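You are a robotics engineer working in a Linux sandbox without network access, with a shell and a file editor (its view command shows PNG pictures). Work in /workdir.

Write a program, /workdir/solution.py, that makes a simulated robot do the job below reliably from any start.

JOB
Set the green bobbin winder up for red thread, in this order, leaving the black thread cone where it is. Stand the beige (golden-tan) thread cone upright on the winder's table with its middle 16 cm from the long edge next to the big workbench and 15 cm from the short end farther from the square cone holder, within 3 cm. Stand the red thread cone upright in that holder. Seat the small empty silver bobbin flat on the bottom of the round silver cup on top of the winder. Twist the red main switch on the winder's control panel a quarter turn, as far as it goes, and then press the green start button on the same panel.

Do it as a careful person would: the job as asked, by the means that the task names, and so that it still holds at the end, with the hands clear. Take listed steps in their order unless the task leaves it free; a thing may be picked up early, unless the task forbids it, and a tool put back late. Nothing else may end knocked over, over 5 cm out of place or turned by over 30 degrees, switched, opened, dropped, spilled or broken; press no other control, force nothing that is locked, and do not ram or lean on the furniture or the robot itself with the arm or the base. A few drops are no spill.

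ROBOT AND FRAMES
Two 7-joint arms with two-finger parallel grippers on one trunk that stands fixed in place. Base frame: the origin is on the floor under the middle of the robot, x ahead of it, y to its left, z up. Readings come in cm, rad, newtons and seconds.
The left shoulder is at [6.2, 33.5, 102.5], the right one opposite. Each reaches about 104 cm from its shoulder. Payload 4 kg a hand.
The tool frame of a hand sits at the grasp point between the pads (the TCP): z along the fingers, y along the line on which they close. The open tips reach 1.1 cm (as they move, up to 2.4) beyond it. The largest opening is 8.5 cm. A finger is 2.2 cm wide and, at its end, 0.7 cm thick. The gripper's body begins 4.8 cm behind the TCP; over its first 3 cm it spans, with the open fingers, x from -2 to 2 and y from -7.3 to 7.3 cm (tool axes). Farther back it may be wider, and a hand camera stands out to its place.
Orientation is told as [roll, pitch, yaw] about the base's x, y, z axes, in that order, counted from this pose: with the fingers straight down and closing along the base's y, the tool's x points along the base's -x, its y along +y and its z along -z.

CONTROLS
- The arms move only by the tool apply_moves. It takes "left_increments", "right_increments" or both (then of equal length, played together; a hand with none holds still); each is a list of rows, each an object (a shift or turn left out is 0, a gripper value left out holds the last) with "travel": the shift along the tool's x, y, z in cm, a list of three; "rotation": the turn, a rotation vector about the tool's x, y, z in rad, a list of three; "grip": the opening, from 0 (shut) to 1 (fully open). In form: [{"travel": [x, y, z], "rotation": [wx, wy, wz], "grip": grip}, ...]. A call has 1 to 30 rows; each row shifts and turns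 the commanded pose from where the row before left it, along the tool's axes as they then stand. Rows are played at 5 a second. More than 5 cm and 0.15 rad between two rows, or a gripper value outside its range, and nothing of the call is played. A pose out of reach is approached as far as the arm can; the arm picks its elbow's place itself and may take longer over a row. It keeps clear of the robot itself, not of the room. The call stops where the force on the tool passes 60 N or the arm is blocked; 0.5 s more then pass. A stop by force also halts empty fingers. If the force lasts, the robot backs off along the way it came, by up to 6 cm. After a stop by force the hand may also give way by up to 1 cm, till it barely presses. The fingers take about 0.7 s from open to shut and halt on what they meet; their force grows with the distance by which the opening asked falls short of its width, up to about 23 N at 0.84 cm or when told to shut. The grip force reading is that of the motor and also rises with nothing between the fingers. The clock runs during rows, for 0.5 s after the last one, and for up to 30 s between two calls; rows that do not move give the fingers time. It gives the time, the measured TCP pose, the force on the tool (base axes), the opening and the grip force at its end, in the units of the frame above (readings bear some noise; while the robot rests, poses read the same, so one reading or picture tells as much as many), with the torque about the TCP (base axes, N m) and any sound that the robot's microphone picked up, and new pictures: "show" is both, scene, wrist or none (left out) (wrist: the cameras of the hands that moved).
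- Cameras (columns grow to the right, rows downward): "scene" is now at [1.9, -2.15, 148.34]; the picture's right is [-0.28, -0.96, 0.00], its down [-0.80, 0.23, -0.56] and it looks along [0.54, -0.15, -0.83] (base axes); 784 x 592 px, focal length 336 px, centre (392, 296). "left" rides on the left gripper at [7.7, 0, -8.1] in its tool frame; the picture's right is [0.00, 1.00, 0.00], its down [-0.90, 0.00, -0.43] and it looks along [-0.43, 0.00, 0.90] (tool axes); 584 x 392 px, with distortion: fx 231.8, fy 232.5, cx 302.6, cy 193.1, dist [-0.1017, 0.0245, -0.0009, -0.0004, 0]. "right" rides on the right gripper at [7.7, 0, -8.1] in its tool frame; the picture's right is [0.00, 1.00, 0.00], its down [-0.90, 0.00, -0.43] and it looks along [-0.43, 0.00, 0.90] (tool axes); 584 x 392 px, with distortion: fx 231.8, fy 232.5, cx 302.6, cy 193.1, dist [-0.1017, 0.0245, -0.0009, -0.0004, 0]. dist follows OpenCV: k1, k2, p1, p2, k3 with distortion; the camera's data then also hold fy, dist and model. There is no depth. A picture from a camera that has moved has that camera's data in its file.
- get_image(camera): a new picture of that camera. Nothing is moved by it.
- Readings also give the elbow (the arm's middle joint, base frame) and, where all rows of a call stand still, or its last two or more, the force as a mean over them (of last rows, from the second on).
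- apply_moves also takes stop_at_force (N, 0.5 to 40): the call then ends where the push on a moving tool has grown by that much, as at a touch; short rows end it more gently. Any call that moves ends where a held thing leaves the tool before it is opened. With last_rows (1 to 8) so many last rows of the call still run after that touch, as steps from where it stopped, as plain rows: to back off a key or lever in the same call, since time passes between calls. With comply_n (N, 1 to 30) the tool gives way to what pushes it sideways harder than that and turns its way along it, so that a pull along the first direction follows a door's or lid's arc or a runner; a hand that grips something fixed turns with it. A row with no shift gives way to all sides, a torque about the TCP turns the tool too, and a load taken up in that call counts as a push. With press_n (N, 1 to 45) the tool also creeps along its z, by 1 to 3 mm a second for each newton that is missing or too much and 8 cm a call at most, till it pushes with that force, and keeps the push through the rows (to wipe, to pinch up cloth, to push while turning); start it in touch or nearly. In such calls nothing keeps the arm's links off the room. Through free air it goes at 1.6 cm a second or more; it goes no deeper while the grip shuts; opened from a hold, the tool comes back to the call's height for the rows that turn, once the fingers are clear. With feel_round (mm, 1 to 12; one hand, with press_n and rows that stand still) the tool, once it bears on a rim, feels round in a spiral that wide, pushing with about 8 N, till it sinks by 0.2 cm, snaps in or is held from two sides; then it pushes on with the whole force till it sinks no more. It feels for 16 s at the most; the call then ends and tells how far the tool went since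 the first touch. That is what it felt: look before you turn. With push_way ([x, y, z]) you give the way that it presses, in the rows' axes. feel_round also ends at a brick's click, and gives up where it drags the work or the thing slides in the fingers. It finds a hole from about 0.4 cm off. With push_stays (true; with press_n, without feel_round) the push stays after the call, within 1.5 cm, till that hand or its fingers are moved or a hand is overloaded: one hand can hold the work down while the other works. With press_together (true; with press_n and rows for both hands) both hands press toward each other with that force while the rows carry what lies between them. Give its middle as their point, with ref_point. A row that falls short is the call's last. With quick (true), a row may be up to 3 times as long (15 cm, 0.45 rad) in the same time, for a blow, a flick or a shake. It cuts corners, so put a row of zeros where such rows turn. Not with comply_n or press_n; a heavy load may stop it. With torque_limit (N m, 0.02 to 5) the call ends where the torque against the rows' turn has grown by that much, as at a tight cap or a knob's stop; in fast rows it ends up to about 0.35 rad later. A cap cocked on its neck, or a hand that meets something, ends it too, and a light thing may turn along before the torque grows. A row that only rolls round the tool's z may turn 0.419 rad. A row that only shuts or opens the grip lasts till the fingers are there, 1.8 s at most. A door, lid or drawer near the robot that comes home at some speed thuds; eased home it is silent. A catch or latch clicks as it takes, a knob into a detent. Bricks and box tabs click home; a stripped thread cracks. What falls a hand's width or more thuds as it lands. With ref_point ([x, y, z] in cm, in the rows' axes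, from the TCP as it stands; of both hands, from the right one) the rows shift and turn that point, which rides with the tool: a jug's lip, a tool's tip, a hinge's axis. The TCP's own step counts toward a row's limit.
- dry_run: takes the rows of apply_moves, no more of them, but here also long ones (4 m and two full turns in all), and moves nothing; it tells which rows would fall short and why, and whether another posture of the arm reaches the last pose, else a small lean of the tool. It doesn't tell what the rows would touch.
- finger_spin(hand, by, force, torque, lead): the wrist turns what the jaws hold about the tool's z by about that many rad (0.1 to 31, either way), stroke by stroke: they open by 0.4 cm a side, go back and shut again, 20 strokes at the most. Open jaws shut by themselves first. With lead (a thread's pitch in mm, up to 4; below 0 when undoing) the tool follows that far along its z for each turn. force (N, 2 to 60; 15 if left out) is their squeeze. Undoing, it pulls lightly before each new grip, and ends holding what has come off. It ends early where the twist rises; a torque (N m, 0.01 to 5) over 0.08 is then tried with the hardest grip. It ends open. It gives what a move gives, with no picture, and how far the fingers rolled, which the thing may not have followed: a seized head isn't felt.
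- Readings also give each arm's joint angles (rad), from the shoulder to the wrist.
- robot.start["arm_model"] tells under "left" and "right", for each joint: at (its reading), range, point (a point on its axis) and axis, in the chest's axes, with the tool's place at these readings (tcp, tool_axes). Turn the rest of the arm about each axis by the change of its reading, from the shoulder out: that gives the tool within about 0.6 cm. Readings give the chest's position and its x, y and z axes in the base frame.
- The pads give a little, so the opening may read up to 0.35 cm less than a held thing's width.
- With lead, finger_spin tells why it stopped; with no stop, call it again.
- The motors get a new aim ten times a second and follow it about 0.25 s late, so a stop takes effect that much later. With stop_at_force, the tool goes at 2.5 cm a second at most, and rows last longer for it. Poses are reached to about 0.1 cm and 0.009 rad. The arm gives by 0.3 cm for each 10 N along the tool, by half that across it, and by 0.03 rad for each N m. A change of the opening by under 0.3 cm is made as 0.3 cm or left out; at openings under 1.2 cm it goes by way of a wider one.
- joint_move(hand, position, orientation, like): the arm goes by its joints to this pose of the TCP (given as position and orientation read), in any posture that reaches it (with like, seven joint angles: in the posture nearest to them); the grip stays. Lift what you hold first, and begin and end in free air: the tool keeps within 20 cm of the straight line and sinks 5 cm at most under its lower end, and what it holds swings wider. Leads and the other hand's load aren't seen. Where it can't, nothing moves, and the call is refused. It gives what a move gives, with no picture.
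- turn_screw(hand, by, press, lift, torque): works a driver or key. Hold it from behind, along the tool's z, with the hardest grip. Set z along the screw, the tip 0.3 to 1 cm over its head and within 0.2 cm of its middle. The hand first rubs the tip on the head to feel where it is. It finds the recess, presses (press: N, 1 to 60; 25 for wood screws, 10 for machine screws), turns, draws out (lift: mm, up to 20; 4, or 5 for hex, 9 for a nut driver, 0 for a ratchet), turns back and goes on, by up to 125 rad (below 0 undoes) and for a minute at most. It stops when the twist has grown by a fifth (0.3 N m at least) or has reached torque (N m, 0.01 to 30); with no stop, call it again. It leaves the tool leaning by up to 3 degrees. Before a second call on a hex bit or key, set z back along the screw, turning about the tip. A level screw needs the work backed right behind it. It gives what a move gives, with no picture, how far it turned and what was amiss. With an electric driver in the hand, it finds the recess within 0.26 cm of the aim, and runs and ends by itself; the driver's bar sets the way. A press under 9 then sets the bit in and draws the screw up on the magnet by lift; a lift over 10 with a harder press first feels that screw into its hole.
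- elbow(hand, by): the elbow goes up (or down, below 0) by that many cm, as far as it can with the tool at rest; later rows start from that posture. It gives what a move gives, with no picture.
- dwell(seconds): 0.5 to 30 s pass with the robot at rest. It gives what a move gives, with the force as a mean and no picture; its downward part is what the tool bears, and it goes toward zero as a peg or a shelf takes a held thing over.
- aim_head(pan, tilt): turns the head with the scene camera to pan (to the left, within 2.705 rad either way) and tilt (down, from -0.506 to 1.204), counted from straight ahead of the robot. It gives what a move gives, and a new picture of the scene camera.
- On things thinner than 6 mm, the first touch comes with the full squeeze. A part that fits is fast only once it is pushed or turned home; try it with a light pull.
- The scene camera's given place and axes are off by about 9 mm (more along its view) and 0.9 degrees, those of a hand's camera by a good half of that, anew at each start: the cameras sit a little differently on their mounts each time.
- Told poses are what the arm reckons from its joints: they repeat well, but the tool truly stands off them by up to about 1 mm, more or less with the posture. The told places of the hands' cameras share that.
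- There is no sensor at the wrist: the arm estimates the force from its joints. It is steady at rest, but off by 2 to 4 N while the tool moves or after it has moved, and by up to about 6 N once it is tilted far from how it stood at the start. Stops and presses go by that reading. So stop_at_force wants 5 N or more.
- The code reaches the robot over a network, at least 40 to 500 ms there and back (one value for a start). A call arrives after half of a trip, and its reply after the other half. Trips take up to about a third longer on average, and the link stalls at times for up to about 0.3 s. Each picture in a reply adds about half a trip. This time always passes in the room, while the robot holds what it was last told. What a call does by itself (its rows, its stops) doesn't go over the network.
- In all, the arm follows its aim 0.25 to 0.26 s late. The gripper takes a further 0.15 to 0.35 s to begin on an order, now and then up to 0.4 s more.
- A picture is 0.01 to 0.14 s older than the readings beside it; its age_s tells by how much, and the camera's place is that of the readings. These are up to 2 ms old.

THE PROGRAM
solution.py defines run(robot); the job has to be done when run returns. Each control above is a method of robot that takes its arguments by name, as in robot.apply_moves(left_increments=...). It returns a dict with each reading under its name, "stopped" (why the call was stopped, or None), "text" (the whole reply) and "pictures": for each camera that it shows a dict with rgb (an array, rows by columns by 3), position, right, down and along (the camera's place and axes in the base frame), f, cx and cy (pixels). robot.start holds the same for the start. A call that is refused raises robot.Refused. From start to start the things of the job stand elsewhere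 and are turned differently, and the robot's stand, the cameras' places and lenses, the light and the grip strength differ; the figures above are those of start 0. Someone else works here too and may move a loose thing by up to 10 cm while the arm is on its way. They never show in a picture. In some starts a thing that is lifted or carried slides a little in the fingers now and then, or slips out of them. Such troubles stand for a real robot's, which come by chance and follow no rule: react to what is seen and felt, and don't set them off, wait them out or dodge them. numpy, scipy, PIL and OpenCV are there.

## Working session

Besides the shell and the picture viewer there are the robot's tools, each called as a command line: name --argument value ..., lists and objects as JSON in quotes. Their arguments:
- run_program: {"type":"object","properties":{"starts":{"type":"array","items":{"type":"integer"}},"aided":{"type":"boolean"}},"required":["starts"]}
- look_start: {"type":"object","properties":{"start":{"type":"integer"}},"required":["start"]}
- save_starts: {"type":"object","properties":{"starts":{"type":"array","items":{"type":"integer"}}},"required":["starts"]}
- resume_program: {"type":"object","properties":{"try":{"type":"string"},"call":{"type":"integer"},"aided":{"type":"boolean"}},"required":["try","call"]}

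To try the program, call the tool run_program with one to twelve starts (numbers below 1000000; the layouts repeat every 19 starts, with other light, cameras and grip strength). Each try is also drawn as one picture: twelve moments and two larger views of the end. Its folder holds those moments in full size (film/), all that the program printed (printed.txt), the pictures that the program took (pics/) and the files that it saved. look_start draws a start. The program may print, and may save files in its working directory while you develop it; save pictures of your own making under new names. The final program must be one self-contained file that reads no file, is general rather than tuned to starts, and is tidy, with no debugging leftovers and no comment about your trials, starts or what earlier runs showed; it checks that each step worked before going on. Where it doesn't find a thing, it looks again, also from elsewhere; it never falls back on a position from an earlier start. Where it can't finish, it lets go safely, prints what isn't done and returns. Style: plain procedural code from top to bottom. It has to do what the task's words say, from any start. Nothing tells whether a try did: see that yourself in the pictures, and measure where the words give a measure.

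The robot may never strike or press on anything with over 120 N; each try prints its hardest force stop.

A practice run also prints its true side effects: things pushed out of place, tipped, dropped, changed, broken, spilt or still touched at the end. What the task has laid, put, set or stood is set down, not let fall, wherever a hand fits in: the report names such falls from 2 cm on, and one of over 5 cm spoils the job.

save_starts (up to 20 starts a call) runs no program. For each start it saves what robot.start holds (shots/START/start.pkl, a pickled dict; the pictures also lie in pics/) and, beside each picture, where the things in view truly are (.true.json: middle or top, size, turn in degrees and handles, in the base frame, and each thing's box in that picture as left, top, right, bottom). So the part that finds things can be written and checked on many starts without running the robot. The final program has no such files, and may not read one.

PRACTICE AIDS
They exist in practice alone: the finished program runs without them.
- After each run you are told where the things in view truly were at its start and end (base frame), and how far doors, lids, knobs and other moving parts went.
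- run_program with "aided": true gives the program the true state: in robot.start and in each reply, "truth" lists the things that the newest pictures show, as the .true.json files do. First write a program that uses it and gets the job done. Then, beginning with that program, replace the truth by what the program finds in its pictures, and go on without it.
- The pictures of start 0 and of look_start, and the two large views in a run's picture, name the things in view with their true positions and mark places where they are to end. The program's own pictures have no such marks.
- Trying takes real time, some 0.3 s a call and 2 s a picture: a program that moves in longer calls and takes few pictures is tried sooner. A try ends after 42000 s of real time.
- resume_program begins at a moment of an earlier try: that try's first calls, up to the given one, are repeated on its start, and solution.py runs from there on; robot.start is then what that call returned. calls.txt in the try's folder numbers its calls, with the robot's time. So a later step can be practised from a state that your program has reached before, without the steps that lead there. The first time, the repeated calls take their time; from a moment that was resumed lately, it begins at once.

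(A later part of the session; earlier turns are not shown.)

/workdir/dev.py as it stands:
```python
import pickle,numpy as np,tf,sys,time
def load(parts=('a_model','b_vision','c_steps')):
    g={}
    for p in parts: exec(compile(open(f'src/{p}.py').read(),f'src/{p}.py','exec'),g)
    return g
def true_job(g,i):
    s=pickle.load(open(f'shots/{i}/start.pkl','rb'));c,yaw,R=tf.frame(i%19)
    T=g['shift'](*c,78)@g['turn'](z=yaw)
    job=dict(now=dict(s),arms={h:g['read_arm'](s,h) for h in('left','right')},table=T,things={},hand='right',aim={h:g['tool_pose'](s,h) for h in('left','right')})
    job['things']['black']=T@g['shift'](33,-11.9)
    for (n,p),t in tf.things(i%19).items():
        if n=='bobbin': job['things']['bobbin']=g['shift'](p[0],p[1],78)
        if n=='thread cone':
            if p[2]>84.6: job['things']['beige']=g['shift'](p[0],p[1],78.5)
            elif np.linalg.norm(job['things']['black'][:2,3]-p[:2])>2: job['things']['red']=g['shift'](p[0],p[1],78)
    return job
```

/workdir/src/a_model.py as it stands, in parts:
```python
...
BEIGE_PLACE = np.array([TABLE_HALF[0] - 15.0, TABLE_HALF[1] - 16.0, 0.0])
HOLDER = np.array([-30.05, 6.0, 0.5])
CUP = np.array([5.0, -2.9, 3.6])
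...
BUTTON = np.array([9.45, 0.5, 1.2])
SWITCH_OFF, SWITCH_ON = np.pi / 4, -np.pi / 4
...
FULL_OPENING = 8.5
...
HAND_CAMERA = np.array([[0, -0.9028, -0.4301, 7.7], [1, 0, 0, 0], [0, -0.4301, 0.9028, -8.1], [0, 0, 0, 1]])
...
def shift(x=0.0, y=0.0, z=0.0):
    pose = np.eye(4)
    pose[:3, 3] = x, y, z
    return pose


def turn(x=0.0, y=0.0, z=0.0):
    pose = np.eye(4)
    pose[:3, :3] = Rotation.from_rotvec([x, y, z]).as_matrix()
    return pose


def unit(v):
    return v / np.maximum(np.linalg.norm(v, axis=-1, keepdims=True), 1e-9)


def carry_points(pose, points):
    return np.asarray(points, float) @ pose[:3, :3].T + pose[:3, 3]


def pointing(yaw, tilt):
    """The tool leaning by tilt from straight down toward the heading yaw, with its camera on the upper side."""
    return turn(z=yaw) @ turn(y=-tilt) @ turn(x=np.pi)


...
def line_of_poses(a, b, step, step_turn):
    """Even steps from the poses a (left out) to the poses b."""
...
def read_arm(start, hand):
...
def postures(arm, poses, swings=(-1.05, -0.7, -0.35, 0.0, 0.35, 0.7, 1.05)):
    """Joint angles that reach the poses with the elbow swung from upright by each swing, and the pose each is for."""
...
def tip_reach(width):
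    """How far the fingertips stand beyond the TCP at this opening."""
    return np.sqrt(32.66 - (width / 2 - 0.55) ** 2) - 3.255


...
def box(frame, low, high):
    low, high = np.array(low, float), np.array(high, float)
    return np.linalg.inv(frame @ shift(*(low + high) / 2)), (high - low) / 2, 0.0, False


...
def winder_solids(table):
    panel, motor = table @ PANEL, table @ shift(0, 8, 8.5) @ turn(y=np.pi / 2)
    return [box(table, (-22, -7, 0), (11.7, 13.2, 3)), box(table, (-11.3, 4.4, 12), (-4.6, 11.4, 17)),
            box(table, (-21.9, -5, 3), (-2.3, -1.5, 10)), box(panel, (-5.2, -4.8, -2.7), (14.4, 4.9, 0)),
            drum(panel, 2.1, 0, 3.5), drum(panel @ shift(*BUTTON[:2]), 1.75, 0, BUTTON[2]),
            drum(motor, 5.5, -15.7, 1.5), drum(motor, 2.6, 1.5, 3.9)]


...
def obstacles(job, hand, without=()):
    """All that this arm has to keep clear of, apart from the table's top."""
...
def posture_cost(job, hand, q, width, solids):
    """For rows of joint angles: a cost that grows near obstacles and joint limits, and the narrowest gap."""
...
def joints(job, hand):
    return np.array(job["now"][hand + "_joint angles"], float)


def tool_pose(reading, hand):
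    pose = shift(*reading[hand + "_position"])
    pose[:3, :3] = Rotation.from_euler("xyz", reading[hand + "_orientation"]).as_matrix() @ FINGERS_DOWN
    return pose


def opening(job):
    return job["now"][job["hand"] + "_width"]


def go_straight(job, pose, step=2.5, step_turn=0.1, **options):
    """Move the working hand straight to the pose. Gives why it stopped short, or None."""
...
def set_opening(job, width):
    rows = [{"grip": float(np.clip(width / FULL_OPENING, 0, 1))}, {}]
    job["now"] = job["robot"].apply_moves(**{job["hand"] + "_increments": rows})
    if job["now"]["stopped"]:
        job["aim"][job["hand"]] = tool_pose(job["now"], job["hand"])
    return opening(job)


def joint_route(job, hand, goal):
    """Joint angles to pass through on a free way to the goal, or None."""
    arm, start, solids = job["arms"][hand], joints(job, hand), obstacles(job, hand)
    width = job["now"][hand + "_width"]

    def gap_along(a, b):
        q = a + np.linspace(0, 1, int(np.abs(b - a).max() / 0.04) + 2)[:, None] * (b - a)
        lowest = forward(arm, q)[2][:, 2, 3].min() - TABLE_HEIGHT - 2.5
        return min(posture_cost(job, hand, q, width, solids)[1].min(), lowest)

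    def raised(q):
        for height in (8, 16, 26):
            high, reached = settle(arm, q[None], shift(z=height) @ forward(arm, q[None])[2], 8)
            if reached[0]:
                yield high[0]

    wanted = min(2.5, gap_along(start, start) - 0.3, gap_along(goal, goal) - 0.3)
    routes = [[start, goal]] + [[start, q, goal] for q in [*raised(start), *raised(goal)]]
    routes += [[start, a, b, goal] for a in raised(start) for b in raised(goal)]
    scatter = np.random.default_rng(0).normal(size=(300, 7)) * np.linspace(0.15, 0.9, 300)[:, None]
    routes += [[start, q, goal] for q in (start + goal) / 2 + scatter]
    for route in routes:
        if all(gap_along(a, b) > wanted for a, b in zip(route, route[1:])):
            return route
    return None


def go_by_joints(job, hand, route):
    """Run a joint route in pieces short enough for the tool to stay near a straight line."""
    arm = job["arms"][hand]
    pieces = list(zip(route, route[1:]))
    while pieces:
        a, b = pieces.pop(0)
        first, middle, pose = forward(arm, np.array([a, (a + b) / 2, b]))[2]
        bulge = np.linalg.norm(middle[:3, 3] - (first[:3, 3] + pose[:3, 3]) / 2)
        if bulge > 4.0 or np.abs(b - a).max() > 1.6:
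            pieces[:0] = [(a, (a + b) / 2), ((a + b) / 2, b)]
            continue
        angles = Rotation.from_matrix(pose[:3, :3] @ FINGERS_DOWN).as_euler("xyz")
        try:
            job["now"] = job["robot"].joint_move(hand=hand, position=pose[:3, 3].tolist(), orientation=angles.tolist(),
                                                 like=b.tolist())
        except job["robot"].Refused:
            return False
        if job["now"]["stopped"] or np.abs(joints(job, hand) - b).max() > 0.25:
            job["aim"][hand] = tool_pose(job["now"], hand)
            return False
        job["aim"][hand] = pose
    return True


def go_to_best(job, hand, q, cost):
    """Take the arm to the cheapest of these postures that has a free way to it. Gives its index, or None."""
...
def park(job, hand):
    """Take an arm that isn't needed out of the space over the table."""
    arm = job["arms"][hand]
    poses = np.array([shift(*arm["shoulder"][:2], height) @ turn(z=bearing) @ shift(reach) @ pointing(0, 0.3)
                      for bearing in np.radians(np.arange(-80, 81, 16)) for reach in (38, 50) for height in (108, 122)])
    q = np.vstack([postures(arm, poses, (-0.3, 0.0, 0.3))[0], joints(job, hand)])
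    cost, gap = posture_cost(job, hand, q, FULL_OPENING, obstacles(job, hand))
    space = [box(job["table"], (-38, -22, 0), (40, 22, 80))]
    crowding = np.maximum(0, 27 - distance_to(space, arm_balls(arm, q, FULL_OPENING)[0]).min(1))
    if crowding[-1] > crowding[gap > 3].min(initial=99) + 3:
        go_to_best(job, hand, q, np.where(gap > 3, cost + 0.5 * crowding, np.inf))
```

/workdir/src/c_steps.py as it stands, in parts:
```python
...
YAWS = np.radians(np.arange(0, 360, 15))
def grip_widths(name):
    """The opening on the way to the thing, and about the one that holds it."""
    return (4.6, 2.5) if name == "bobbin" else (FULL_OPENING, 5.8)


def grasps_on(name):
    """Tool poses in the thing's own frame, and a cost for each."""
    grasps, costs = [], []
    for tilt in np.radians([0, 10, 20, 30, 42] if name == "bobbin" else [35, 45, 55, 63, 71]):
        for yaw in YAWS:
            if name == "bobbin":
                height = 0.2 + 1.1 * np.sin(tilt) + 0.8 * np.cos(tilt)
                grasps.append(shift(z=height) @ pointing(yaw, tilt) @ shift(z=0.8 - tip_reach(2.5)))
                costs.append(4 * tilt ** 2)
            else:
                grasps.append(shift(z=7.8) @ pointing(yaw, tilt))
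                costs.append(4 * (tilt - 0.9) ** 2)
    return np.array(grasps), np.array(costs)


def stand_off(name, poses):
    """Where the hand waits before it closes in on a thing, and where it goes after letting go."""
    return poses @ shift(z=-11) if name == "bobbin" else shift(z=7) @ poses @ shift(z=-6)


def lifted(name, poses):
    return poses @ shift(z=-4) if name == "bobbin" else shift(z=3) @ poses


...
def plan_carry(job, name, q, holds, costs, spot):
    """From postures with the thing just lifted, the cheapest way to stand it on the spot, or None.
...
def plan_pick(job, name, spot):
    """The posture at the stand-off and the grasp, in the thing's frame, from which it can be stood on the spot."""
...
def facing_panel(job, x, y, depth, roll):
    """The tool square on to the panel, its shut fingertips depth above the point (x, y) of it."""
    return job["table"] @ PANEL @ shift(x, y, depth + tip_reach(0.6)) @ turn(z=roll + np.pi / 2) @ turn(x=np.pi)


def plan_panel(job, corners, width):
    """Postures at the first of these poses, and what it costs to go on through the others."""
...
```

```bash
cd /workdir; python3 - <<'E'
s=open('src/a_model.py').read()
a=s.index('    wanted = min(2.5, gap_along');b=s.index('def go_by_joints')
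s=s[:a]+'''    at_ends = min(gap_along(start, start), gap_along(goal, goal))
    scatter = np.random.default_rng(0).normal(size=(400, 7)) * np.linspace(0.1, 0.9, 400)[:, None]
    scatter += start + np.resize([0.15, 0.5, 0.85], (400, 1)) * (goal - start)
    scatter = scatter[posture_cost(job, hand, scatter, width, solids)[1] > 3]
    stops = [start, goal, *raised(start), *raised(goal), *scatter[:80]]
    for wanted in (min(2.5, at_ends - 0.3), min(1.2, at_ends - 0.6)):
        if gap_along(start, goal) > wanted:
            return [start, goal]
        outward = [q for q in stops if gap_along(start, q) > wanted]
        inward = [q for q in stops if gap_along(q, goal) > wanted]
        routes = [[start, a, b, goal] for a in outward for b in inward]
        routes.sort(key=lambda route: np.linalg.norm(np.diff(route, axis=0), axis=1).sum())
        for route in routes[:120]:
            if gap_along(route[1], route[2]) > wanted:
                return route
    return None


'''+s[b:]
s=s.replace('''    pieces = list(zip(route, route[1:]))
''','''    pieces = [(a, b) for a, b in zip(route, route[1:]) if np.abs(b - a).max() > 0.003]
''')
s=s.replace("box(table, (-22, -7, 0), (11.7, 13.2, 3))","box(table, (-22, -6.9, 0), (11.7, 13.2, 3))")
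open('src/a_model.py','w').write(s)

s=open('src/c_steps.py').read()
s=s.replace('''def grasps_on(name):
    """Tool poses in the thing's own frame, and a cost for each."""
    grasps, costs = [], []
    for tilt in np.radians([0, 10, 20, 30, 42] if name == "bobbin" else [35, 45, 55, 63, 71]):
        for yaw in YAWS:
            if name == "bobbin":
                height = 0.2 + 1.1 * np.sin(tilt) + 0.8 * np.cos(tilt)
                grasps.append(shift(z=height) @ pointing(yaw, tilt) @ shift(z=0.8 - tip_reach(2.5)))
                costs.append(4 * tilt ** 2)
            else:
''','''def grasps_on(name):
    """Tool poses in the thing's own frame, and a cost for each."""
    grasps, costs = [], []
    for tilt in np.radians([0, 10, 20, 30, 42] if name == "bobbin" else [35, 45, 55, 63, 71]):
        for yaw in YAWS:
            if name == "bobbin":
                height = 0.2 + 1.1 * np.sin(tilt) + 0.8 * np.cos(tilt)
                for short in (0.0, 0.4):
                    grasps.append(turn(z=yaw) @ shift(-short, 0, height) @ pointing(0, tilt)
                                  @ shift(z=0.8 - tip_reach(2.5)))
                    costs.append(4 * tilt ** 2 + 4 * short)
            else:
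''')
s+='''

# ---------------------------------------------------------------- the steps

def flat_gap(a, b):
    return np.hypot(*(a[:2] - b[:2]))


def back_off(job, pose):
    """Draw the hand back to the pose, going on once more if a touch stops it."""
    return not go_straight(job, pose, 2.0) or not go_straight(job, pose, 1.0)


def pick_up(job, name, spot):
    """Take the thing in the hand. Gives its pose in the tool frame, or None with the hand empty and clear."""
    hand = job["hand"]
    wide, width = grip_widths(name)
    plan = plan_pick(job, name, spot)
    if plan is None:
        return None
    _, q, grasp = plan
    if abs(opening(job) - wide) > 0.4:
        set_opening(job, wide)
    if go_to_best(job, hand, q[None], np.zeros(1)) is None:
        return None
    planned = job["things"][name]
    if not refresh(job, name) or flat_gap(job["things"][name][:3, 3], planned[:3, 3]) > 1.5:
        return None
    pose = job["things"][name] @ grasp
    away = stand_off(name, pose)
    near = line_of_poses(away, pose, 0.5, 1)[-7]
    if go_straight(job, away) or go_straight(job, near):
        back_off(job, away)
        return None
    planned = job["things"][name]
    if not refresh(job, name) or flat_gap(job["things"][name][:3, 3], planned[:3, 3]) > 0.8:
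        back_off(job, away)
        return None
    pose = job["things"][name] @ grasp
    if go_straight(job, pose, 0.4, stop_at_force=9) or abs(set_opening(job, 0) - width) > 0.25 * width:
        set_opening(job, wide)
        back_off(job, away)
        return None
    go_straight(job, lifted(name, pose), 1.0)
    return np.linalg.inv(grasp)


def set_down(job, name, spot, hold):
    """Carry the held thing to the spot, stand it there and take the hand away."""
    hand = job["hand"]
    wide, width = grip_widths(name)
    hold = held_pose(job, name, hold)
    plan = plan_carry(job, name, joints(job, hand)[None], hold[None], np.zeros(1), spot)
    up, over, end = plan[2]
    for pose in (up, over):
        why = go_straight(job, pose)
        if why:
            print(why)
            return False
    go_straight(job, shift(z=3) @ end)
    hold = held_pose(job, name, hold)
    why = go_straight(job, shift(z=-1) @ end, 0.2, stop_at_force=6)
    set_opening(job, wide)
    job["things"][name] = shift(*spot)
    back_off(job, stand_off(name, end))
    return True


def move_thing(job, name, place):
    for _ in range(6):
        spot = carry_points(job["table"], place)
        hold = pick_up(job, name, spot)
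        if hold is not None:
            set_down(job, name, spot, hold)
        if not refresh(job, name):
            survey(job)
        if flat_gap(job["things"][name][:3, 3], spot) < 1.2:
            return True
    return False


def twist_switch(job):
    hand = job["hand"]
    corners = [facing_panel(job, 0, 0, depth, roll) for depth, roll in
               [(10, SWITCH_OFF), (1.7, SWITCH_OFF), (1.7, SWITCH_ON), (10, SWITCH_ON)]]
    set_opening(job, 3.6)
    if go_to_best(job, hand, *plan_panel(job, corners, 3.6)) is None:
        return False
    look(job)
    go_straight(job, facing_panel(job, 0, 0, 4.5, SWITCH_OFF))
    look(job)
    go_straight(job, facing_panel(job, 0, 0, 1.7, SWITCH_OFF), 0.4, stop_at_force=9)
    set_opening(job, 0)
    for k in range(1, 12):
        go_straight(job, facing_panel(job, 0, 0, 1.7, SWITCH_OFF - k * np.pi / 20), step_turn=0.06)
    set_opening(job, 3.6)
    back_off(job, facing_panel(job, 0, 0, 10, SWITCH_ON))
    look(job)
    return True


def press_button(job):
    hand = job["hand"]
    corners = [facing_panel(job, *BUTTON[:2], BUTTON[2] + depth, 0) for depth in (8, -0.5)]
    set_opening(job, 0)
    if go_to_best(job, hand, *plan_panel(job, corners, 0.1)) is None:
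        return False
    look(job)
    go_straight(job, facing_panel(job, *BUTTON[:2], BUTTON[2] + 1.0, 0))
    for k in range(1, 12):
        go_straight(job, facing_panel(job, *BUTTON[:2], BUTTON[2] + 0.6 - 0.15 * k, 0))
        if np.linalg.norm(job["now"][hand + "_wrist_force"]) > 30:
            break
    back_off(job, corners[0])
    look(job)
    look(job)
    return True


def run(robot):
    job = {"robot": robot, "now": robot.start, "things": {}, "hand": "right",
           "arms": {hand: read_arm(robot.start, hand) for hand in ("left", "right")},
           "aim": {hand: tool_pose(robot.start, hand) for hand in ("left", "right")}}
    find_table(job)
    park(job, "left")
    survey(job)
    for name, place in (("beige", BEIGE_PLACE), ("red", HOLDER), ("bobbin", CUP)):
        print(name, move_thing(job, name, place))
    twist_switch(job)
    press_button(job)
'''
open('src/c_steps.py','w').write(s)
E
cat > src/b_truth.py <<'E'

def view_from(job, eye, target):
    """Put the hand's camera near eye, looking at target (both in the table frame)."""
    poses, costs = [], []
    for swing, rise, roll in itertools.product((-0.5, -0.25, 0, 0.25, 0.5), (-0.2, 0, 0.2), (-0.7, 0, 0.7)):
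        line = np.subtract(target, eye)
        yaw, tilt = np.arctan2(line[1], line[0]) + swing, np.arctan2(np.hypot(*line[:2]), -line[2]) + rise
        camera = shift(*target) @ pointing(yaw, tilt) @ turn(z=np.pi / 2 + roll) @ shift(z=-np.linalg.norm(line))
        poses.append(job["table"] @ camera @ turn(x=-0.12) @ np.linalg.inv(HAND_CAMERA))
        costs.append(4 * abs(swing) + 8 * abs(rise) + 2 * abs(roll))
    hand = job["hand"]
    q, which = postures(job["arms"][hand], np.array(poses), (-0.7, -0.35, 0.0, 0.35, 0.7))
    cost, gap = posture_cost(job, hand, q, FULL_OPENING, obstacles(job, hand))
    return go_to_best(job, hand, q, np.where(gap > 3, cost + np.array(costs)[which], np.inf)) is not None

def find_table(job):
    tr=job["now"]["truth"]
    g=lambda n:[np.array(t.get('centre',t.get('top'))) for t in tr if t['name']==n]
    cup=g('bobbin winder cup')[0]; beige=[p for p in g('thread cone') if p[2]>84.6][0]
    d=cup-beige; yaw=np.arctan2(d[1],d[0])-np.arctan2(-8.9,35.05)
    c=(cup+beige)/2-turn(z=yaw)[:3,:3]@np.array([-12.525,1.55,0])
    job['table']=shift(c[0],c[1],78)@turn(z=yaw)
    job['things']['black']=job['table']@shift(33,-11.9)
    job['things']['beige']=shift(*beige[:2],78.5)
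    job['yaws']={}
    for t in tr:
        if t['name']=='bobbin': job['things']['bobbin']=shift(*t['centre'][:2],78)
        if t['name']=='thread cone' and t['centre'][2]<84.6 and flat_gap(np.array(t['centre']),job['things']['black'][:3,3])>2: job['things']['red']=shift(*t['centre'][:2],78)
def look(job):
    job['now']=job['robot'].get_image(camera=job['hand'])
    return job['now']['truth']
def refresh(job,name):
    tr=look(job)
    c=[t for t in tr if t['name']==('bobbin' if name=='bobbin' else 'thread cone')]
    c=[t for t in c if all(flat_gap(np.array(t['centre']),P[:3,3])>2 for n,P in job['things'].items() if n!=name and n!='bobbin' and name!='bobbin')]
    if not c: return False
    t=min(c,key=lambda t:flat_gap(np.array(t['centre']),job['things'][name][:3,3]))
    print('   seen',name,t['centre'],t['tilt'],'was',job['things'][name][:3,3].round(1))
    job['things'][name]=shift(*t['centre'][:2],t['foot_top_z'][0])
    return True
def held_pose(job,name,hold):
    tr=look(job); P=tool_pose(job['now'],job['hand'])@hold
    c=[t for t in tr if t['name']==('bobbin' if name=='bobbin' else 'thread cone')]
    if c:
        t=min(c,key=lambda t:flat_gap(np.array(t['centre']),P[:3,3]))
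        print('   held',name,(t['centre']-carry_points(P,(0,0,.7 if name=='bobbin' else 6.4))).round(2),t['tilt'])
    return hold
def survey(job):
    for eye,target in [((-22,-26,32),(-10,-3,4)),((4,-26,32),(-6,-3,4)),((-2,-10,44),(12,-3,0))]:
        if view_from(job,eye,target): look(job)
        else: print('no view',eye)
E
cat > src/z_dev.py <<'E'

import pickle as _pickle, time as _time
_run=run
class _Spy:
    def __init__(s,r): s.r=r; s.start=r.start; s.Refused=r.Refused; s.log=[('start',{},r.start)]
    def __getattr__(s,n):
        def call(**k):
            try: o=getattr(s.r,n)(**k)
            except s.r.Refused as e:
                print(len(s.log),n,'REFUSED',e); raise
            s.log.append((n,k,o))
            h='left' if 'left_increments' in k or k.get('hand')=='left' or k.get('camera')=='left' else 'right'
            ex={a:b for a,b in o.items() if not a.startswith(('left','right','chest','head','text','pictures','truth','time_s','stop'))}
            rows=k.get(h+'_increments')
            print(f"#{len(s.log)-1} {n} {h[0]}{len(rows) if rows else ''} t{o.get('time_s')} {o.get(h+'_position')} F{o.get(h+'_wrist_force')} T{o.get(h+'_wrist_torque')} w{o.get(h+'_width')} g{o.get(h+'_finger_force')}",o.get('stopped') or '',ex or '')
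            return o
        return call
def run(robot):
    spy=_Spy(robot); t=_time.process_time()
    try: _run(spy)
    finally:
        _pickle.dump(spy.log,open('log.pkl','wb')); print('cpu',round(_time.process_time()-t))
E
cat src/a_model.py src/b_truth.py src/c_steps.py src/z_dev.py > solution.py
sed -i "s/'| sw'/'| sw'/" t2.py; OMP_NUM_THREADS=1 python3 t2.py 3 6 10
```

```text
3 park [ 15.  82. 108.] | beige 14.0 yaw91/t55 r4 1.3s | red 12.2 yaw1/t55 r4 1.1s | bobbin 8.6 yaw106/t30 r2 0.8s | sw 0.4 8
6 park [ 13.  70. 108.] | beige 14.6 yaw-48/t55 r4 1.0s | red 13.3 yaw-33/t55 r4 1.1s | bobbin 10.2 yaw87/t30 r2 0.7s | sw 0.4 10
10 park [ 15.  82. 108.] | beige 14.0 yaw101/t55 r4 0.8s | red 12.6 yaw-4/t55 r4 1.3s | bobbin 10.1 yaw86/t30 r2 0.4s | sw 0.4 7
```

run_program --starts '[0]' --aided true

```text
start 0: the program crashed; ended at 20 s after 10 calls; force stops 0; side effects: none; picture: runs/004_start0/film.png
truly, at the start (base frame, cm): thread cone middle [36.0, 1.3, 84.9], turned 6.0 degrees; winder table top [66.5, -1.3, 78.0], turned -174.0 degrees; thread cone middle [86.5, -9.1, 84.4], turned 67.0 degrees; bobbin winder cone holder top [36.0, 1.3, 78.5], turned 6.0 degrees; bobbin middle [52.7, -20.3, 78.7], turned 79.0 degrees; bobbin winder cup top [71.8, -3.7, 81.6], turned 6.0 degrees; bobbin winder main switch middle [50.8, -11.6, 87.4], turned to -0.0 degrees (shut 0.0, open 90.0); bobbin winder start button middle [60.1, -9.6, 87.5], slid to -0.0 (shut 0.0, open 0.4); bobbin winder drive wheel middle [67.8, 6.9, 86.5], turned to -0.0 degrees (shut 0.0, open 360.0); bobbin winder turning cup middle [71.8, -3.7, 81.5], turned to 0.0 degrees (shut 0.0, open 360.0)
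truly, at the end (base frame, cm): thread cone middle [36.0, 1.3, 84.9], turned 6.0 degrees; winder table top [66.5, -1.3, 78.0], turned -174.0 degrees; thread cone middle [86.5, -9.1, 84.4], turned 67.0 degrees; bobbin winder cone holder top [36.0, 1.3, 78.5], turned 6.0 degrees; bobbin middle [52.7, -20.3, 78.7], turned 79.0 degrees; bobbin winder cup top [71.8, -3.7, 81.6], turned 6.0 degrees; bobbin winder main switch middle [50.8, -11.6, 87.4], turned to -0.0 degrees (shut 0.0, open 90.0); bobbin winder start button middle [60.1, -9.6, 87.5], slid to -0.0 (shut 0.0, open 0.4); court shoe middle [41.4, 80.4, 94.1], turned 11.0 degrees; lining scraps middle [38.9, 66.1, 92.5], turned 91.0 degrees; bobbin winder turning cup middle [71.8, -3.7, 81.5], turned to 0.0 degrees (shut 0.0, open 360.0); bobbin winder drive wheel middle [67.8, 6.9, 86.5], turned to -0.0 degrees (shut 0.0, open 360.0); bagged pair middle [53.3, 63.7, 104.5], turned 76.0 degrees
truly, parts that move: bobbin winder main switch turns from 0 (shut) to 90 (open) degrees: -0 at the start, -0 to -0 on the way, -0 at the end; bobbin winder start button slides from 0 (shut) to 4 (open) mm: -0 at the start, -0 to -0 on the way, -0 at the end; bobbin winder drive wheel turns from 0 (shut) to 360 (open) degrees: -0 at the start, -0 to -0 on the way, -0 at the end; bobbin winder turning cup turns from 0 (shut) to 360 (open) degrees: 0 at the start, 0 to 0 on the way, 0 at the end
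#1 joint_move l t2.6 [52.28, 29.93, 115.62] F[0.0, -0.1, 0.5] T[0.02, 0.02, 0.04] w8.53 g0.1  
#2 joint_move l t4.9 [46.69, 53.41, 121.37] F[-1.1, -0.7, 1.4] T[0.25, 0.08, 0.1] w8.53 g0.1  
#3 joint_move l t6.7 [38.53, 69.94, 121.54] F[0.5, -0.5, 1.2] T[0.07, 0.2, 0.11] w8.53 g0.0  
#4 joint_move l t8.6 [23.11, 82.84, 122.68] F[-0.5, 0.9, 0.7] T[-0.15, -0.19, 0.02] w8.53 g0.0  
#5 joint_move l t10.7 [14.69, 82.22, 107.97] F[0.0, 1.1, 1.5] T[-0.16, 0.11, -0.12] w8.53 g0.0  
#6 joint_move r t13.0 [28.06, -24.84, 113.28] F[2.2, -1.3, -0.1] T[0.18, 0.31, 0.03] w8.53 g0.1  
#7 joint_move r t15.2 [26.28, -18.73, 109.92] F[0.6, -0.7, 1.0] T[-0.13, 0.09, -0.08] w8.53 g0.0  
#8 joint_move r t17.4 [35.18, -16.15, 105.35] F[1.0, 1.5, 0.4] T[-0.44, 0.42, -0.04] w8.53 g0.0  
#9 joint_move r t19.7 [48.74, -26.45, 99.38] F[1.8, 3.8, 0.4] T[-0.48, 0.47, -0.18] w8.53 g0.0  
#10 get_image r tNone None FNone TNone wNone gNone  {'taken': ''}
cpu 0
Traceback (most recent call last):
  File "solution.py", line 738, in run
    try: _run(spy)
         ~~~~^^^^^
  File "solution.py", line 714, in run
    survey(job)
    ~~~~~~^^^^^
  File "solution.py", line 470, in survey
    if view_from(job,eye,target): look(job)
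       ~~~~~~~~~^^^^^^^^^^^^^^^^
  File "solution.py", line 433, in view_from
    cost, gap = posture_cost(job, hand, q, FULL_OPENING, obstacles(job, hand))
                                                         ~~~~~~~~~^^^^^^^^^^^
  File "solution.py", line 257, in obstacles
    idle = [solid for other in job["arms"] if other != hand for solid in arm_solids(job, other)]
                                                                         ~~~~~~~~~~^^^^^^^^^^^^
  File "solution.py", line 246, in arm_solids
    points, _, tool = (part[0] for part in forward(job["arms"][hand], joints(job, hand)[None]))
                                                                      ~~~~~~^^^^^^^^^^^
  File "solution.py", line 303, in joints
    return np.array(job["now"][hand + "_joint angles"], float)
                    ~~~~~~~~~~^^^^^^^^^^^^^^^^^^^^^^^^
KeyError: 'left_joint angles'
```

```bash
cd /workdir
python3 - <<'E'
s=open('src/b_truth.py').read()
s=s.replace("""    job['now']=job['robot'].get_image(camera=job['hand'])
    return job['now']['truth']""","""    return job['robot'].get_image(camera=job['hand'])['truth']""")
open('src/b_truth.py','w').write(s)
s=open('src/a_model.py').read()
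s=s.replace("""    poses = np.array([shift(*arm["shoulder"][:2], height) @ turn(z=bearing) @ shift(reach) @ pointing(0, 0.3)
                      for bearing in np.radians(np.arange(-80, 81, 16)) for reach in (38, 50) for height in (108, 122)])""",
"""    poses = np.array([shift(*arm["shoulder"][:2], height) @ turn(z=bearing) @ shift(reach) @ pointing(yaw, 0)
                      for bearing in np.radians(np.arange(-75, 76, 15)) for reach in (34, 44) for height in (112, 122)
                      for yaw in (-2.4, 0.0, 2.4)])""")
s=s.replace("crowding = np.maximum(0, 27 - ","crowding = np.maximum(0, 22 - ")
open('src/a_model.py','w').write(s)
E
cat src/a_model.py src/b_truth.py src/c_steps.py src/z_dev.py > solution.py
```

```text
(no output)
```

run_program --starts '[0]' --aided true

```text
start 0: the program ran to its end; ended at 186 s after 127 calls; force stops 0; side effects: none; picture: runs/005_start0/film.png
truly, at the start (base frame, cm): thread cone middle [36.0, 1.3, 84.9], turned 6.0 degrees; winder table top [66.5, -1.3, 78.0], turned -174.0 degrees; thread cone middle [86.5, -9.1, 84.4], turned 67.0 degrees; bobbin winder cone holder top [36.0, 1.3, 78.5], turned 6.0 degrees; bobbin middle [52.7, -20.3, 78.7], turned 79.0 degrees; bobbin winder cup top [71.8, -3.7, 81.6], turned 6.0 degrees; bobbin winder main switch middle [50.8, -11.6, 87.4], turned to -0.0 degrees (shut 0.0, open 90.0); bobbin winder start button middle [60.1, -9.6, 87.5], slid to -0.0 (shut 0.0, open 0.4); bobbin winder drive wheel middle [67.8, 6.9, 86.5], turned to -0.0 degrees (shut 0.0, open 360.0); bobbin winder turning cup middle [71.8, -3.7, 81.5], turned to 0.0 degrees (shut 0.0, open 360.0)
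truly, at the end (base frame, cm): thread cone middle [90.6, 7.3, 84.4], turned -69.0 degrees; winder table top [66.5, -1.3, 78.0], turned -174.0 degrees; thread cone middle [36.0, 1.3, 84.9], turned 21.0 degrees; bobbin middle [71.8, -3.8, 82.3], turned -31.0 degrees; bobbin winder cup top [71.8, -3.7, 81.6], turned -105.0 degrees; bobbin winder main switch middle [50.9, -11.6, 87.4], turned to 86.9 degrees (shut 0.0, open 90.0); bobbin winder start button middle [60.1, -9.6, 87.5], slid to -0.0 (shut 0.0, open 0.4); bobbin winder turning cup middle [71.8, -3.7, 81.5], turned to 3848.3 degrees (shut 0.0, open 360.0); bobbin winder drive wheel middle [67.8, 6.9, 86.5], turned to 8563.3 degrees (shut 0.0, open 360.0); lining scraps middle [38.9, 66.1, 92.5], turned 91.0 degrees; bagged pair middle [53.3, 63.7, 104.5], turned 76.0 degrees; thread cone middle [100.6, -9.5, 84.4], turned 96.0 degrees
truly, parts that move: bobbin winder main switch turns from 0 (shut) to 90 (open) degrees: -0 at the start, -0 to 86.9 on the way, 86.9 at the end; bobbin winder start button slides from 0 (shut) to 4 (open) mm: -0 at the start, -0 to 4 on the way, -0 at the end; bobbin winder drive wheel turns from 0 (shut) to 360 (open) degrees: -0 at the start, -0 to 8563.3 on the way, 8563.3 at the end; bobbin winder turning cup turns from 0 (shut) to 360 (open) degrees: 0 at the start, 0 to 3848.3 on the way, 3848.3 at the end
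67, 88.59] F[1.7, 2.8, 1.4] T[-0.69, -0.32, 0.36] w1.61 g22.7  
#103 apply_moves r3 t163.8 [51.1, -13.67, 88.6] F[1.2, 1.7, -0.3] T[-0.26, -0.31, 0.38] w1.61 g23.3  
#104 apply_moves r3 t164.9 [51.11, -13.67, 88.6] F[-0.4, 2.5, 0.0] T[-0.56, -0.39, 0.2] w1.61 g22.9  
#105 apply_moves r3 t166.1 [51.12, -13.67, 88.59] F[2.5, 2.2, 0.4] T[-0.67, -0.35, 0.26] w1.64 g22.9  
#106 apply_moves r3 t167.2 [51.18, -13.64, 88.59] F[3.0, 2.9, 0.8] T[-0.88, -0.37, 0.2] w1.64 g23.1  
#107 apply_moves r2 t169.3 [51.08, -13.7, 88.55] F[1.1, 4.7, 1.4] T[-0.72, 0.42, -0.05] w3.59 g0.0  
#108 apply_moves r5 t170.9 [51.87, -20.82, 92.79] F[0.8, 3.3, 1.1] T[-0.62, 0.31, -0.14] w3.59 g0.0  
#109 get_image r tNone None FNone TNone wNone gNone  {'taken': ''}
#110 apply_moves r2 t172.7 [51.87, -20.79, 92.76] F[1.0, 3.3, 0.8] T[-0.58, 0.32, -0.13] w0.0 g18.0  
#111 joint_move r t174.9 [61.14, -18.87, 92.74] F[0.9, 3.5, 1.1] T[-0.65, 0.37, -0.06] w0.0 g18.0  
#112 get_image r tNone None FNone TNone wNone gNone  {'taken': ''}
#113 apply_moves r3 t176.2 [60.43, -12.88, 89.22] F[0.5, 2.1, 1.4] T[-0.53, 0.34, -0.15] w0.0 g17.8  
#114 apply_moves r1 t176.9 [60.44, -12.32, 88.97] F[0.4, 1.7, 1.0] T[-0.55, 0.26, -0.12] w0.0 g18.1  
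#115 apply_moves r1 t177.7 [60.45, -12.22, 88.96] F[-0.1, 1.3, 1.1] T[-0.49, 0.17, -0.26] w0.0 g17.8  
#116 apply_moves r1 t178.4 [60.39, -12.06, 88.85] F[0.6, 2.3, 1.5] T[-0.59, 0.14, -0.16] w0.0 g18.3  
#117 apply_moves r1 t179.2 [60.42, -12.04, 88.82] F[0.0, 1.4, 2.9] T[-0.68, 0.1, -0.17] w0.0 g12.6  
#118 apply_moves r1 t180.0 [60.41, -11.99, 88.75] F[1.4, 0.5, 3.4] T[-0.59, 0.14, -0.18] w0.0 g13.4  
#119 apply_moves r1 t180.7 [60.37, -11.84, 88.67] F[1.0, -0.9, 3.6] T[-0.61, 0.18, -0.18] w0.0 g13.5  {'heard': 'click'}
#120 apply_moves r1 t181.5 [60.38, -11.78, 88.62] F[0.6, -1.4, 4.2] T[-0.64, 0.18, -0.17] w0.0 g12.9  
#121 apply_moves r1 t182.2 [60.38, -11.73, 88.59] F[-0.6, -3.1, 4.4] T[-0.57, 0.16, -0.14] w0.0 g13.3  
#122 apply_moves r1 t183.0 [60.36, -11.73, 88.6] F[-0.7, -5.5, 6.6] T[-0.54, 0.18, -0.15] w0.0 g13.3  
#123 apply_moves r1 t183.8 [60.36, -11.73, 88.6] F[-1.9, -7.3, 8.5] T[-0.53, 0.22, -0.1] w0.0 g13.0  
#124 apply_moves r1 t184.5 [60.36, -11.73, 88.6] F[-2.8, -8.9, 9.0] T[-0.53, 0.22, -0.08] w0.0 g12.9  
#125 apply_moves r5 t186.1 [61.15, -18.9, 92.81] F[1.4, 4.7, 1.9] T[-0.73, 0.4, -0.05] w0.0 g17.8  
#126 get_image r tNone None FNone TNone wNone gNone  {'taken': ''}
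#127 get_image r tNone None FNone TNone wNone gNone  {'taken': ''}
cpu 6
```

```bash
cd /workdir; grep -v 'get_image\|joint_move' runs/005_start0/printed.txt | sed 's/apply_moves //; s/, /,/g' | head -84 | cut -c1-230; python3 -c "
import pickle
L=pickle.load(open('runs/005_start0/log.pkl','rb'))
for i in range(94,110):
    print(i,[t['now'] for t in L[i][2].get('truth',[]) if 'switch' in t['name']],end=';')
"
```

```text
   seen beige [36.0,1.3,84.9] 0 was [36.   1.3 78.5]
#19 r1 t32.8 [37.28,-3.44,96.73] F[1.6,3.5,0.4] T[-0.57,0.38,0.03] w8.53 g0.1  
#20 r4 t34.1 [36.3,0.14,88.86] F[2.3,2.5,1.8] T[-0.65,0.39,0.24] w8.53 g0.0  
   seen beige [36.0,1.3,84.9] 0 was [36.   1.3 78.5]
#22 r8 t36.4 [36.07,1.27,86.27] F[1.3,1.5,2.5] T[-0.6,0.25,0.06] w8.53 g0.1  
#23 r2 t38.5 [36.04,1.27,86.28] F[1.3,1.7,2.6] T[-0.62,0.27,0.06] w5.85 g22.3  
#24 r3 t39.7 [36.0,1.26,89.31] F[1.8,1.7,-2.1] T[-0.35,0.45,-0.15] w5.85 g22.8  
   held beige [ 0.    0.04 -0.01] 0
#26 r7 t41.9 [36.15,1.23,105.78] F[2.2,3.3,-1.9] T[-0.58,0.44,0.02] w5.85 g22.7  
#27 r22 t46.9 [90.74,7.3,105.8] F[1.8,2.5,-0.4] T[-0.36,0.38,-0.38] w5.85 g22.9  
#28 r7 t49.6 [90.71,7.33,88.51] F[2.6,1.5,-1.7] T[-0.17,0.39,-0.08] w5.85 g23.1  
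   held beige [-0.01 -0.03 -0.01] 0
#30 r20 t54.0 [90.7,7.36,85.84] F[0.9,1.8,1.5] T[-0.37,0.32,-0.08] w5.85 g22.8 stopped in row 19 (right hand): the force on the tool changed by as much as was asked; the commanded pose now lies on the row's line,as far along as th
#31 r2 t56.5 [90.64,7.26,86.06] F[1.0,1.5,0.5] T[-0.27,0.26,-0.27] w8.53 g0.0  
#32 r6 t58.4 [86.44,4.86,96.47] F[3.7,1.1,0.2] T[-0.3,0.47,0.04] w8.53 g0.1  
   seen beige [90.6,7.3,84.4] 0 was [90.7  7.3 78. ]
beige True
   seen red [86.5,-9.1,84.4] 0 was [86.5 -9.1 78. ]
#36 r1 t63.2 [81.78,-10.35,96.26] F[2.5,0.2,-0.1] T[-0.08,0.31,0.08] w8.53 g0.0  
#37 r4 t64.8 [85.33,-9.46,88.4] F[2.3,0.5,1.4] T[-0.12,0.46,-0.06] w8.53 g0.1  
   seen red [86.5,-9.1,84.4] 0 was [86.5 -9.1 78. ]
#39 r8 t67.0 [86.48,-9.04,85.77] F[2.1,1.2,0.6] T[-0.23,0.28,0.01] w8.53 g0.2  
#40 r2 t68.9 [86.45,-9.12,85.79] F[2.1,0.9,0.2] T[-0.25,0.29,0.03] w5.93 g23.2  
#41 r3 t70.0 [86.48,-9.14,88.76] F[1.5,1.3,-1.8] T[-0.31,0.25,-0.15] w5.93 g23.1  
   held red [0.02 0.14 0.04] 0
#43 r7 t72.2 [86.56,-9.3,105.75] F[2.7,-0.1,0.2] T[-0.1,0.26,0.04] w5.8 g0.1  
#44 r21 t73.2 [84.63,-8.8,105.8] F[1.8,-0.5,0.0] T[0.09,0.12,0.03] w0.0 g14.1 stopped in row 1 (right hand): the held thing left the tool; the commanded pose is now the measured one {'heard': 'thud'}
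stopped in row 1 (right hand): the held thing left the tool; the commanded pose is now the measured one
   seen red [86.7,-9.5,84.4] 0 was [86.5 -9.1 78. ]
#46 r2 t75.7 [84.63,-8.83,105.8] F[1.6,-0.8,-0.3] T[0.1,0.12,0.07] w8.53 g0.0  
   seen red [86.7,-9.5,84.4] 0 was [86.7 -9.5 78. ]
#49 r1 t78.1 [82.49,-11.95,96.27] F[3.2,0.9,1.0] T[-0.26,0.42,0.09] w8.53 g0.0  
#50 r4 t79.6 [85.64,-10.09,88.43] F[1.2,1.0,0.0] T[-0.21,0.23,-0.14] w8.53 g0.1  
   seen red [86.7,-9.5,84.4] 0 was [86.7 -9.5 78. ]
#52 r8 t82.0 [86.65,-9.57,85.75] F[1.1,0.7,-0.1] T[-0.19,0.2,-0.05] w8.53 g0.1  
#53 r2 t84.1 [86.64,-9.55,85.77] F[0.9,0.8,-0.1] T[-0.24,0.13,-0.07] w5.77 g22.7  
#54 r3 t85.3 [86.62,-9.55,88.71] F[1.9,1.1,-1.8] T[-0.19,0.19,-0.05] w5.77 g22.8  
   held red [ 0.08  0.05 -0.01] 0
#56 r7 t87.5 [86.52,-9.61,105.77] F[1.8,1.2,-2.5] T[-0.11,0.21,-0.12] w5.77 g22.4  
#57 r21 t92.2 [35.92,1.3,105.81] F[1.8,-1.6,-1.2] T[0.25,0.16,0.2] w5.67 g22.3  
#58 r7 t94.3 [35.94,1.36,89.29] F[2.0,-1.0,-0.7] T[0.09,0.09,0.24] w5.67 g22.2  
   held red [-0.04  0.04 -0.39] 0
#60 r20 t98.3 [35.95,1.29,86.69] F[2.4,-1.7,0.3] T[0.24,0.29,0.22] w5.67 g21.4 stopped in row 17 (right hand): the force on the tool changed by as much as was asked; the commanded pose now lies on the row's line,as far along as th
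#61 r2 t99.7 [35.96,1.29,86.7] F[2.5,-1.7,1.9] T[0.24,0.36,0.22] w8.53 g0.1  
#62 r6 t101.4 [31.18,2.58,96.82] F[2.1,-2.4,-0.2] T[0.35,0.18,0.16] w8.53 g0.0  
   seen red [36.0,1.3,84.9] 0 was [36.   1.3 78.5]
red True
#64 r2 t104.6 [31.22,2.57,96.77] F[2.1,-2.3,-0.3] T[0.34,0.17,0.15] w4.63 g0.1  
   seen bobbin [52.7,-20.3,78.7] 0 was [ 52.7 -20.3  78. ]
#71 r1 t117.0 [51.15,-21.88,91.54] F[1.1,1.9,0.2] T[-0.31,0.26,0.03] w4.63 g0.1  
#72 r4 t118.3 [52.13,-20.9,83.72] F[-0.7,-0.5,-0.4] T[0.0,-0.05,-0.05] w4.63 g0.1  
   seen bobbin [52.7,-20.3,78.7] 0 was [ 52.7 -20.3  78. ]
#74 r8 t120.6 [52.53,-20.54,80.77] F[1.1,-0.5,2.5] T[0.01,0.23,0.2] w4.63 g0.1  
#75 r2 t122.1 [52.53,-20.49,80.8] F[1.3,-0.8,1.5] T[0.04,0.31,0.18] w2.47 g22.6  
#76 r5 t123.7 [52.04,-20.97,84.68] F[1.5,-0.9,-0.8] T[0.14,0.28,-0.02] w2.47 g23.0  
   held bobbin [-0.04  0.07 -0.01] 0
#78 r5 t125.7 [52.09,-21.0,95.8] F[1.0,-1.0,0.4] T[0.09,0.23,-0.02] w2.47 g22.3  
#79 r11 t128.4 [71.71,-3.86,95.75] F[0.1,0.3,0.3] T[-0.13,0.07,0.05] w2.47 g22.9  
#80 r4 t129.8 [71.68,-3.87,87.34] F[0.6,1.6,-0.4] T[-0.25,0.16,0.05] w2.47 g23.1  
   held bobbin [ 0.02 -0.03 -0.27] 0
#82 r20 t133.7 [71.69,-3.84,84.7] F[0.6,0.3,2.0] T[-0.06,0.13,0.01] w2.47 g22.7 stopped in row 16 (right hand): the force on the tool changed by as much as was asked; the commanded pose now lies on the row's line,as far along as t
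#83 r2 t135.2 [71.69,-3.84,84.7] F[0.6,0.2,1.5] T[-0.05,0.13,0.01] w4.55 g0.0  
#84 r6 t137.0 [70.29,-5.25,95.24] F[1.2,-0.2,-1.7] T[0.03,0.23,-0.05] w4.55 g0.1  
   seen bobbin [71.9,-3.6,82.3] 0 was [71.8 -3.7 81.6]
bobbin True
#86 r2 t138.3 [70.28,-5.19,95.2] F[0.9,-1.0,-0.5] T[0.1,0.13,0.07] w3.56 g0.0  
#92 r3 t150.0 [51.28,-16.04,89.98] F[0.9,3.3,0.6] T[-0.59,0.34,-0.06] w3.56 g0.0  
#94 r7 t152.1 [51.03,-13.67,88.56] F[1.6,2.9,3.3] T[-0.85,0.23,-0.06] w3.56 g0.0  
#95 r2 t153.6 [51.02,-13.69,88.54] F[1.1,2.9,3.3] T[-0.88,0.34,-0.07] w1.2 g22.7  
#96 r3 t155.6 [51.05,-13.69,88.54] F[0.1,2.4,2.3] T[-0.89,-0.43,-0.13] w1.43 g22.7  
#97 r3 t156.8 [51.05,-13.68,88.55] F[0.4,2.4,2.0] T[-0.76,-0.43,0.24] w1.48 g23.2  
#98 r3 t157.9 [51.06,-13.68,88.56] F[0.2,2.9,1.3] T[-0.66,-0.34,0.32] w1.48 g22.3  
#99 r3 t159.1 [51.06,-13.68,88.56] F[0.9,3.0,1.2] T[-0.61,-0.29,0.33] w1.51 g22.9  
#100 r3 t160.3 [51.07,-13.68,88.57] F[0.6,1.7,1.2] T[-0.61,-0.19,0.23] w1.56 g23.3  
#101 r3 t161.4 [51.08,-13.67,88.58] F[1.5,2.4,1.4] T[-0.67,-0.24,0.39] w1.56 g22.6  
#102 r3 t162.6 [51.08,-13.67,88.59] F[1.7,2.8,1.4] T[-0.69,-0.32,0.36] w1.61 g22.7  
#103 r3 t163.8 [51.1,-13.67,88.6] F[1.2,1.7,-0.3] T[-0.26,-0.31,0.38] w1.61 g23.3  
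#104 r3 t164.9 [51.11,-13.67,88.6] F[-0.4,2.5,0.0] T[-0.56,-0.39,0.2] w1.61 g22.9  
#105 r3 t166.1 [51.12,-13.67,88.59] F[2.5,2.2,0.4] T[-0.67,-0.35,0.26] w1.64 g22.9  
#106 r3 t167.2 [51.18,-13.64,88.59] F[3.0,2.9,0.8] T[-0.88,-0.37,0.2] w1.64 g23.1  
#107 r2 t169.3 [51.08,-13.7,88.55] F[1.1,4.7,1.4] T[-0.72,0.42,-0.05] w3.59 g0.0  
#108 r5 t170.9 [51.87,-20.82,92.79] F[0.8,3.3,1.1] T[-0.62,0.31,-0.14] w3.59 g0.0  
#110 r2 t172.7 [51.87,-20.79,92.76] F[1.0,3.3,0.8] T[-0.58,0.32,-0.13] w0.0 g18.0  
#113 r3 t176.2 [60.43,-12.88,89.22] F[0.5,2.1,1.4] T[-0.53,0.34,-0.15] w0.0 g17.8  
94 [-0.0];95 [0.0];96 [2.2];97 [10.1];98 [18.2];99 [26.7];100 [35.2];101 [43.3];102 [52.2];103 [60.4];104 [69.4];105 [78.3];106 [86.8];107 [86.9];108 [86.9];109 [86.9];
```

```bash
cd /workdir
python3 - <<'E'
s=open('src/c_steps.py').read()
a=s.index("    for k in range(1, 12):\n        go_straight(job, facing_panel(job, 0, 0, 1.7, SWITCH_OFF - k");b=s.index("    set_opening(job, 3.6)\n    back_off")
s=s[:a]+'''    bar = opening(job)
    lags = np.radians(np.arange(46))
    turned = []
    for angle in np.radians([40, 75, *range(87, 140, 6)]):
        go_straight(job, facing_panel(job, 0, 0, 1.7, SWITCH_OFF - angle), step_turn=0.08)
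        turned.append(angle - np.interp(opening(job), bar / np.cos(lags) + 2.2 * np.tan(lags), lags))
        print("   knob", np.degrees([angle, turned[-1]]).round(1), [t['now'] for t in job['now']['truth'] if 'switch' in t['name']], opening(job))
        if len(turned) > 3 and turned[-1] - turned[-3] < 0.07:
            break
'''+s[b:]
s=s.replace('''        if np.linalg.norm(job["now"][hand + "_wrist_force"]) > 30:
            break
''','''        if np.linalg.norm(job["now"][hand + "_wrist_force"]) > 30 or "click" in job["now"].get("heard", ""):
            print("   click", k, job["now"][hand + "_wrist_force"])
            break
''')
s=s.replace('''        if why:
            print(why)
            return False''','''        if why:
            print("   DROP", name, why[:50], np.linalg.inv(job["table"])[:3] @ tool_pose(job["now"], hand)[:, 3])
            job["now"] = job["robot"].dwell(seconds=1)
            return False''')
s=s.replace('''    hold = held_pose(job, name, hold)
    plan = plan_carry(job, name, joints(job, hand)[None], hold[None], np.zeros(1), spot)
''','''    hold = held_pose(job, name, hold)
    plan = plan_carry(job, name, joints(job, hand)[None], hold[None], np.zeros(1), spot)
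    if plan is None:
        raise RuntimeError("no carry")
''')
s=s.replace('''        print(name, move_thing(job, name, place))
''','''        if not move_thing(job, name, place):
            print("FAILED", name)
            return
''')
s=s.replace('''        if not refresh(job, name):
            survey(job)
''','''        if not refresh(job, name):
            survey(job)
        if name in job.get("tipped", ()):
            survey(job)
            return False
''')
s=s.replace('''        spot = carry_points(job["table"], place)
        hold''','''        spot = carry_points(job["table"], place)
        if name == "beige":
            away = spot - job["things"]["red"][:3, 3]
            spot += unit(away) * np.clip(13 - np.linalg.norm(away), 0, 1.2)
        hold''')
open('src/c_steps.py','w').write(s)
s=open('src/b_truth.py').read()
s=s.replace("    print('   seen',name,t['centre'],t['tilt'],'was',job['things'][name][:3,3].round(1))","""    if t['tilt']>5 or flat_gap(np.array(t['centre']),job['things'][name][:3,3])>.7: print('   seen',name,carry_points(np.linalg.inv(job['table']),t['centre']).round(1),t['tilt'],'was',carry_points(np.linalg.inv(job['table']),job['things'][name][:3,3]).round(1),job['robot'].n())
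    if 20<t['tilt']<160: job['tipped']=[name]""")
s=s.replace("        print('   held',name,(t['centre']-carry_points(P,(0,0,.7 if name=='bobbin' else 6.4))).round(2),t['tilt'])","""        d=t['centre']-carry_points(P,(0,0,.7 if name=='bobbin' else 6.4))
        if abs(d).max()>.25 or t['tilt']>1: print('   held',name,d.round(2),t['tilt'],job['robot'].n())""")
s=s.replace("        if view_from(job,eye,target): look(job)\n","""        if view_from(job,eye,target):
            for n in ('red','beige','bobbin')[:1]: look(job)
""")
open('src/b_truth.py','w').write(s)
s=open('src/z_dev.py').read()
s=s.replace("s.log=[('start',{},r.start)]","s.log=[('start',{},r.start)]; s.f=open('spy.txt','w')\n    def n(s): return '#%d'%(len(s.log)-1)")
s=s.replace("o.get('stopped') or '',ex or '')","(o.get('stopped') or '')[:110],ex or '',file=s.f,flush=True)")
s=s.replace("            print(f\"#{","            if n=='get_image': print('#%d image'%(len(s.log)-1),k,file=s.f)\n            else: print(f\"#{")
open('src/z_dev.py','w').write(s)
E
cat src/a_model.py src/b_truth.py src/c_steps.py src/z_dev.py > solution.py
```

```text
(no output)
```

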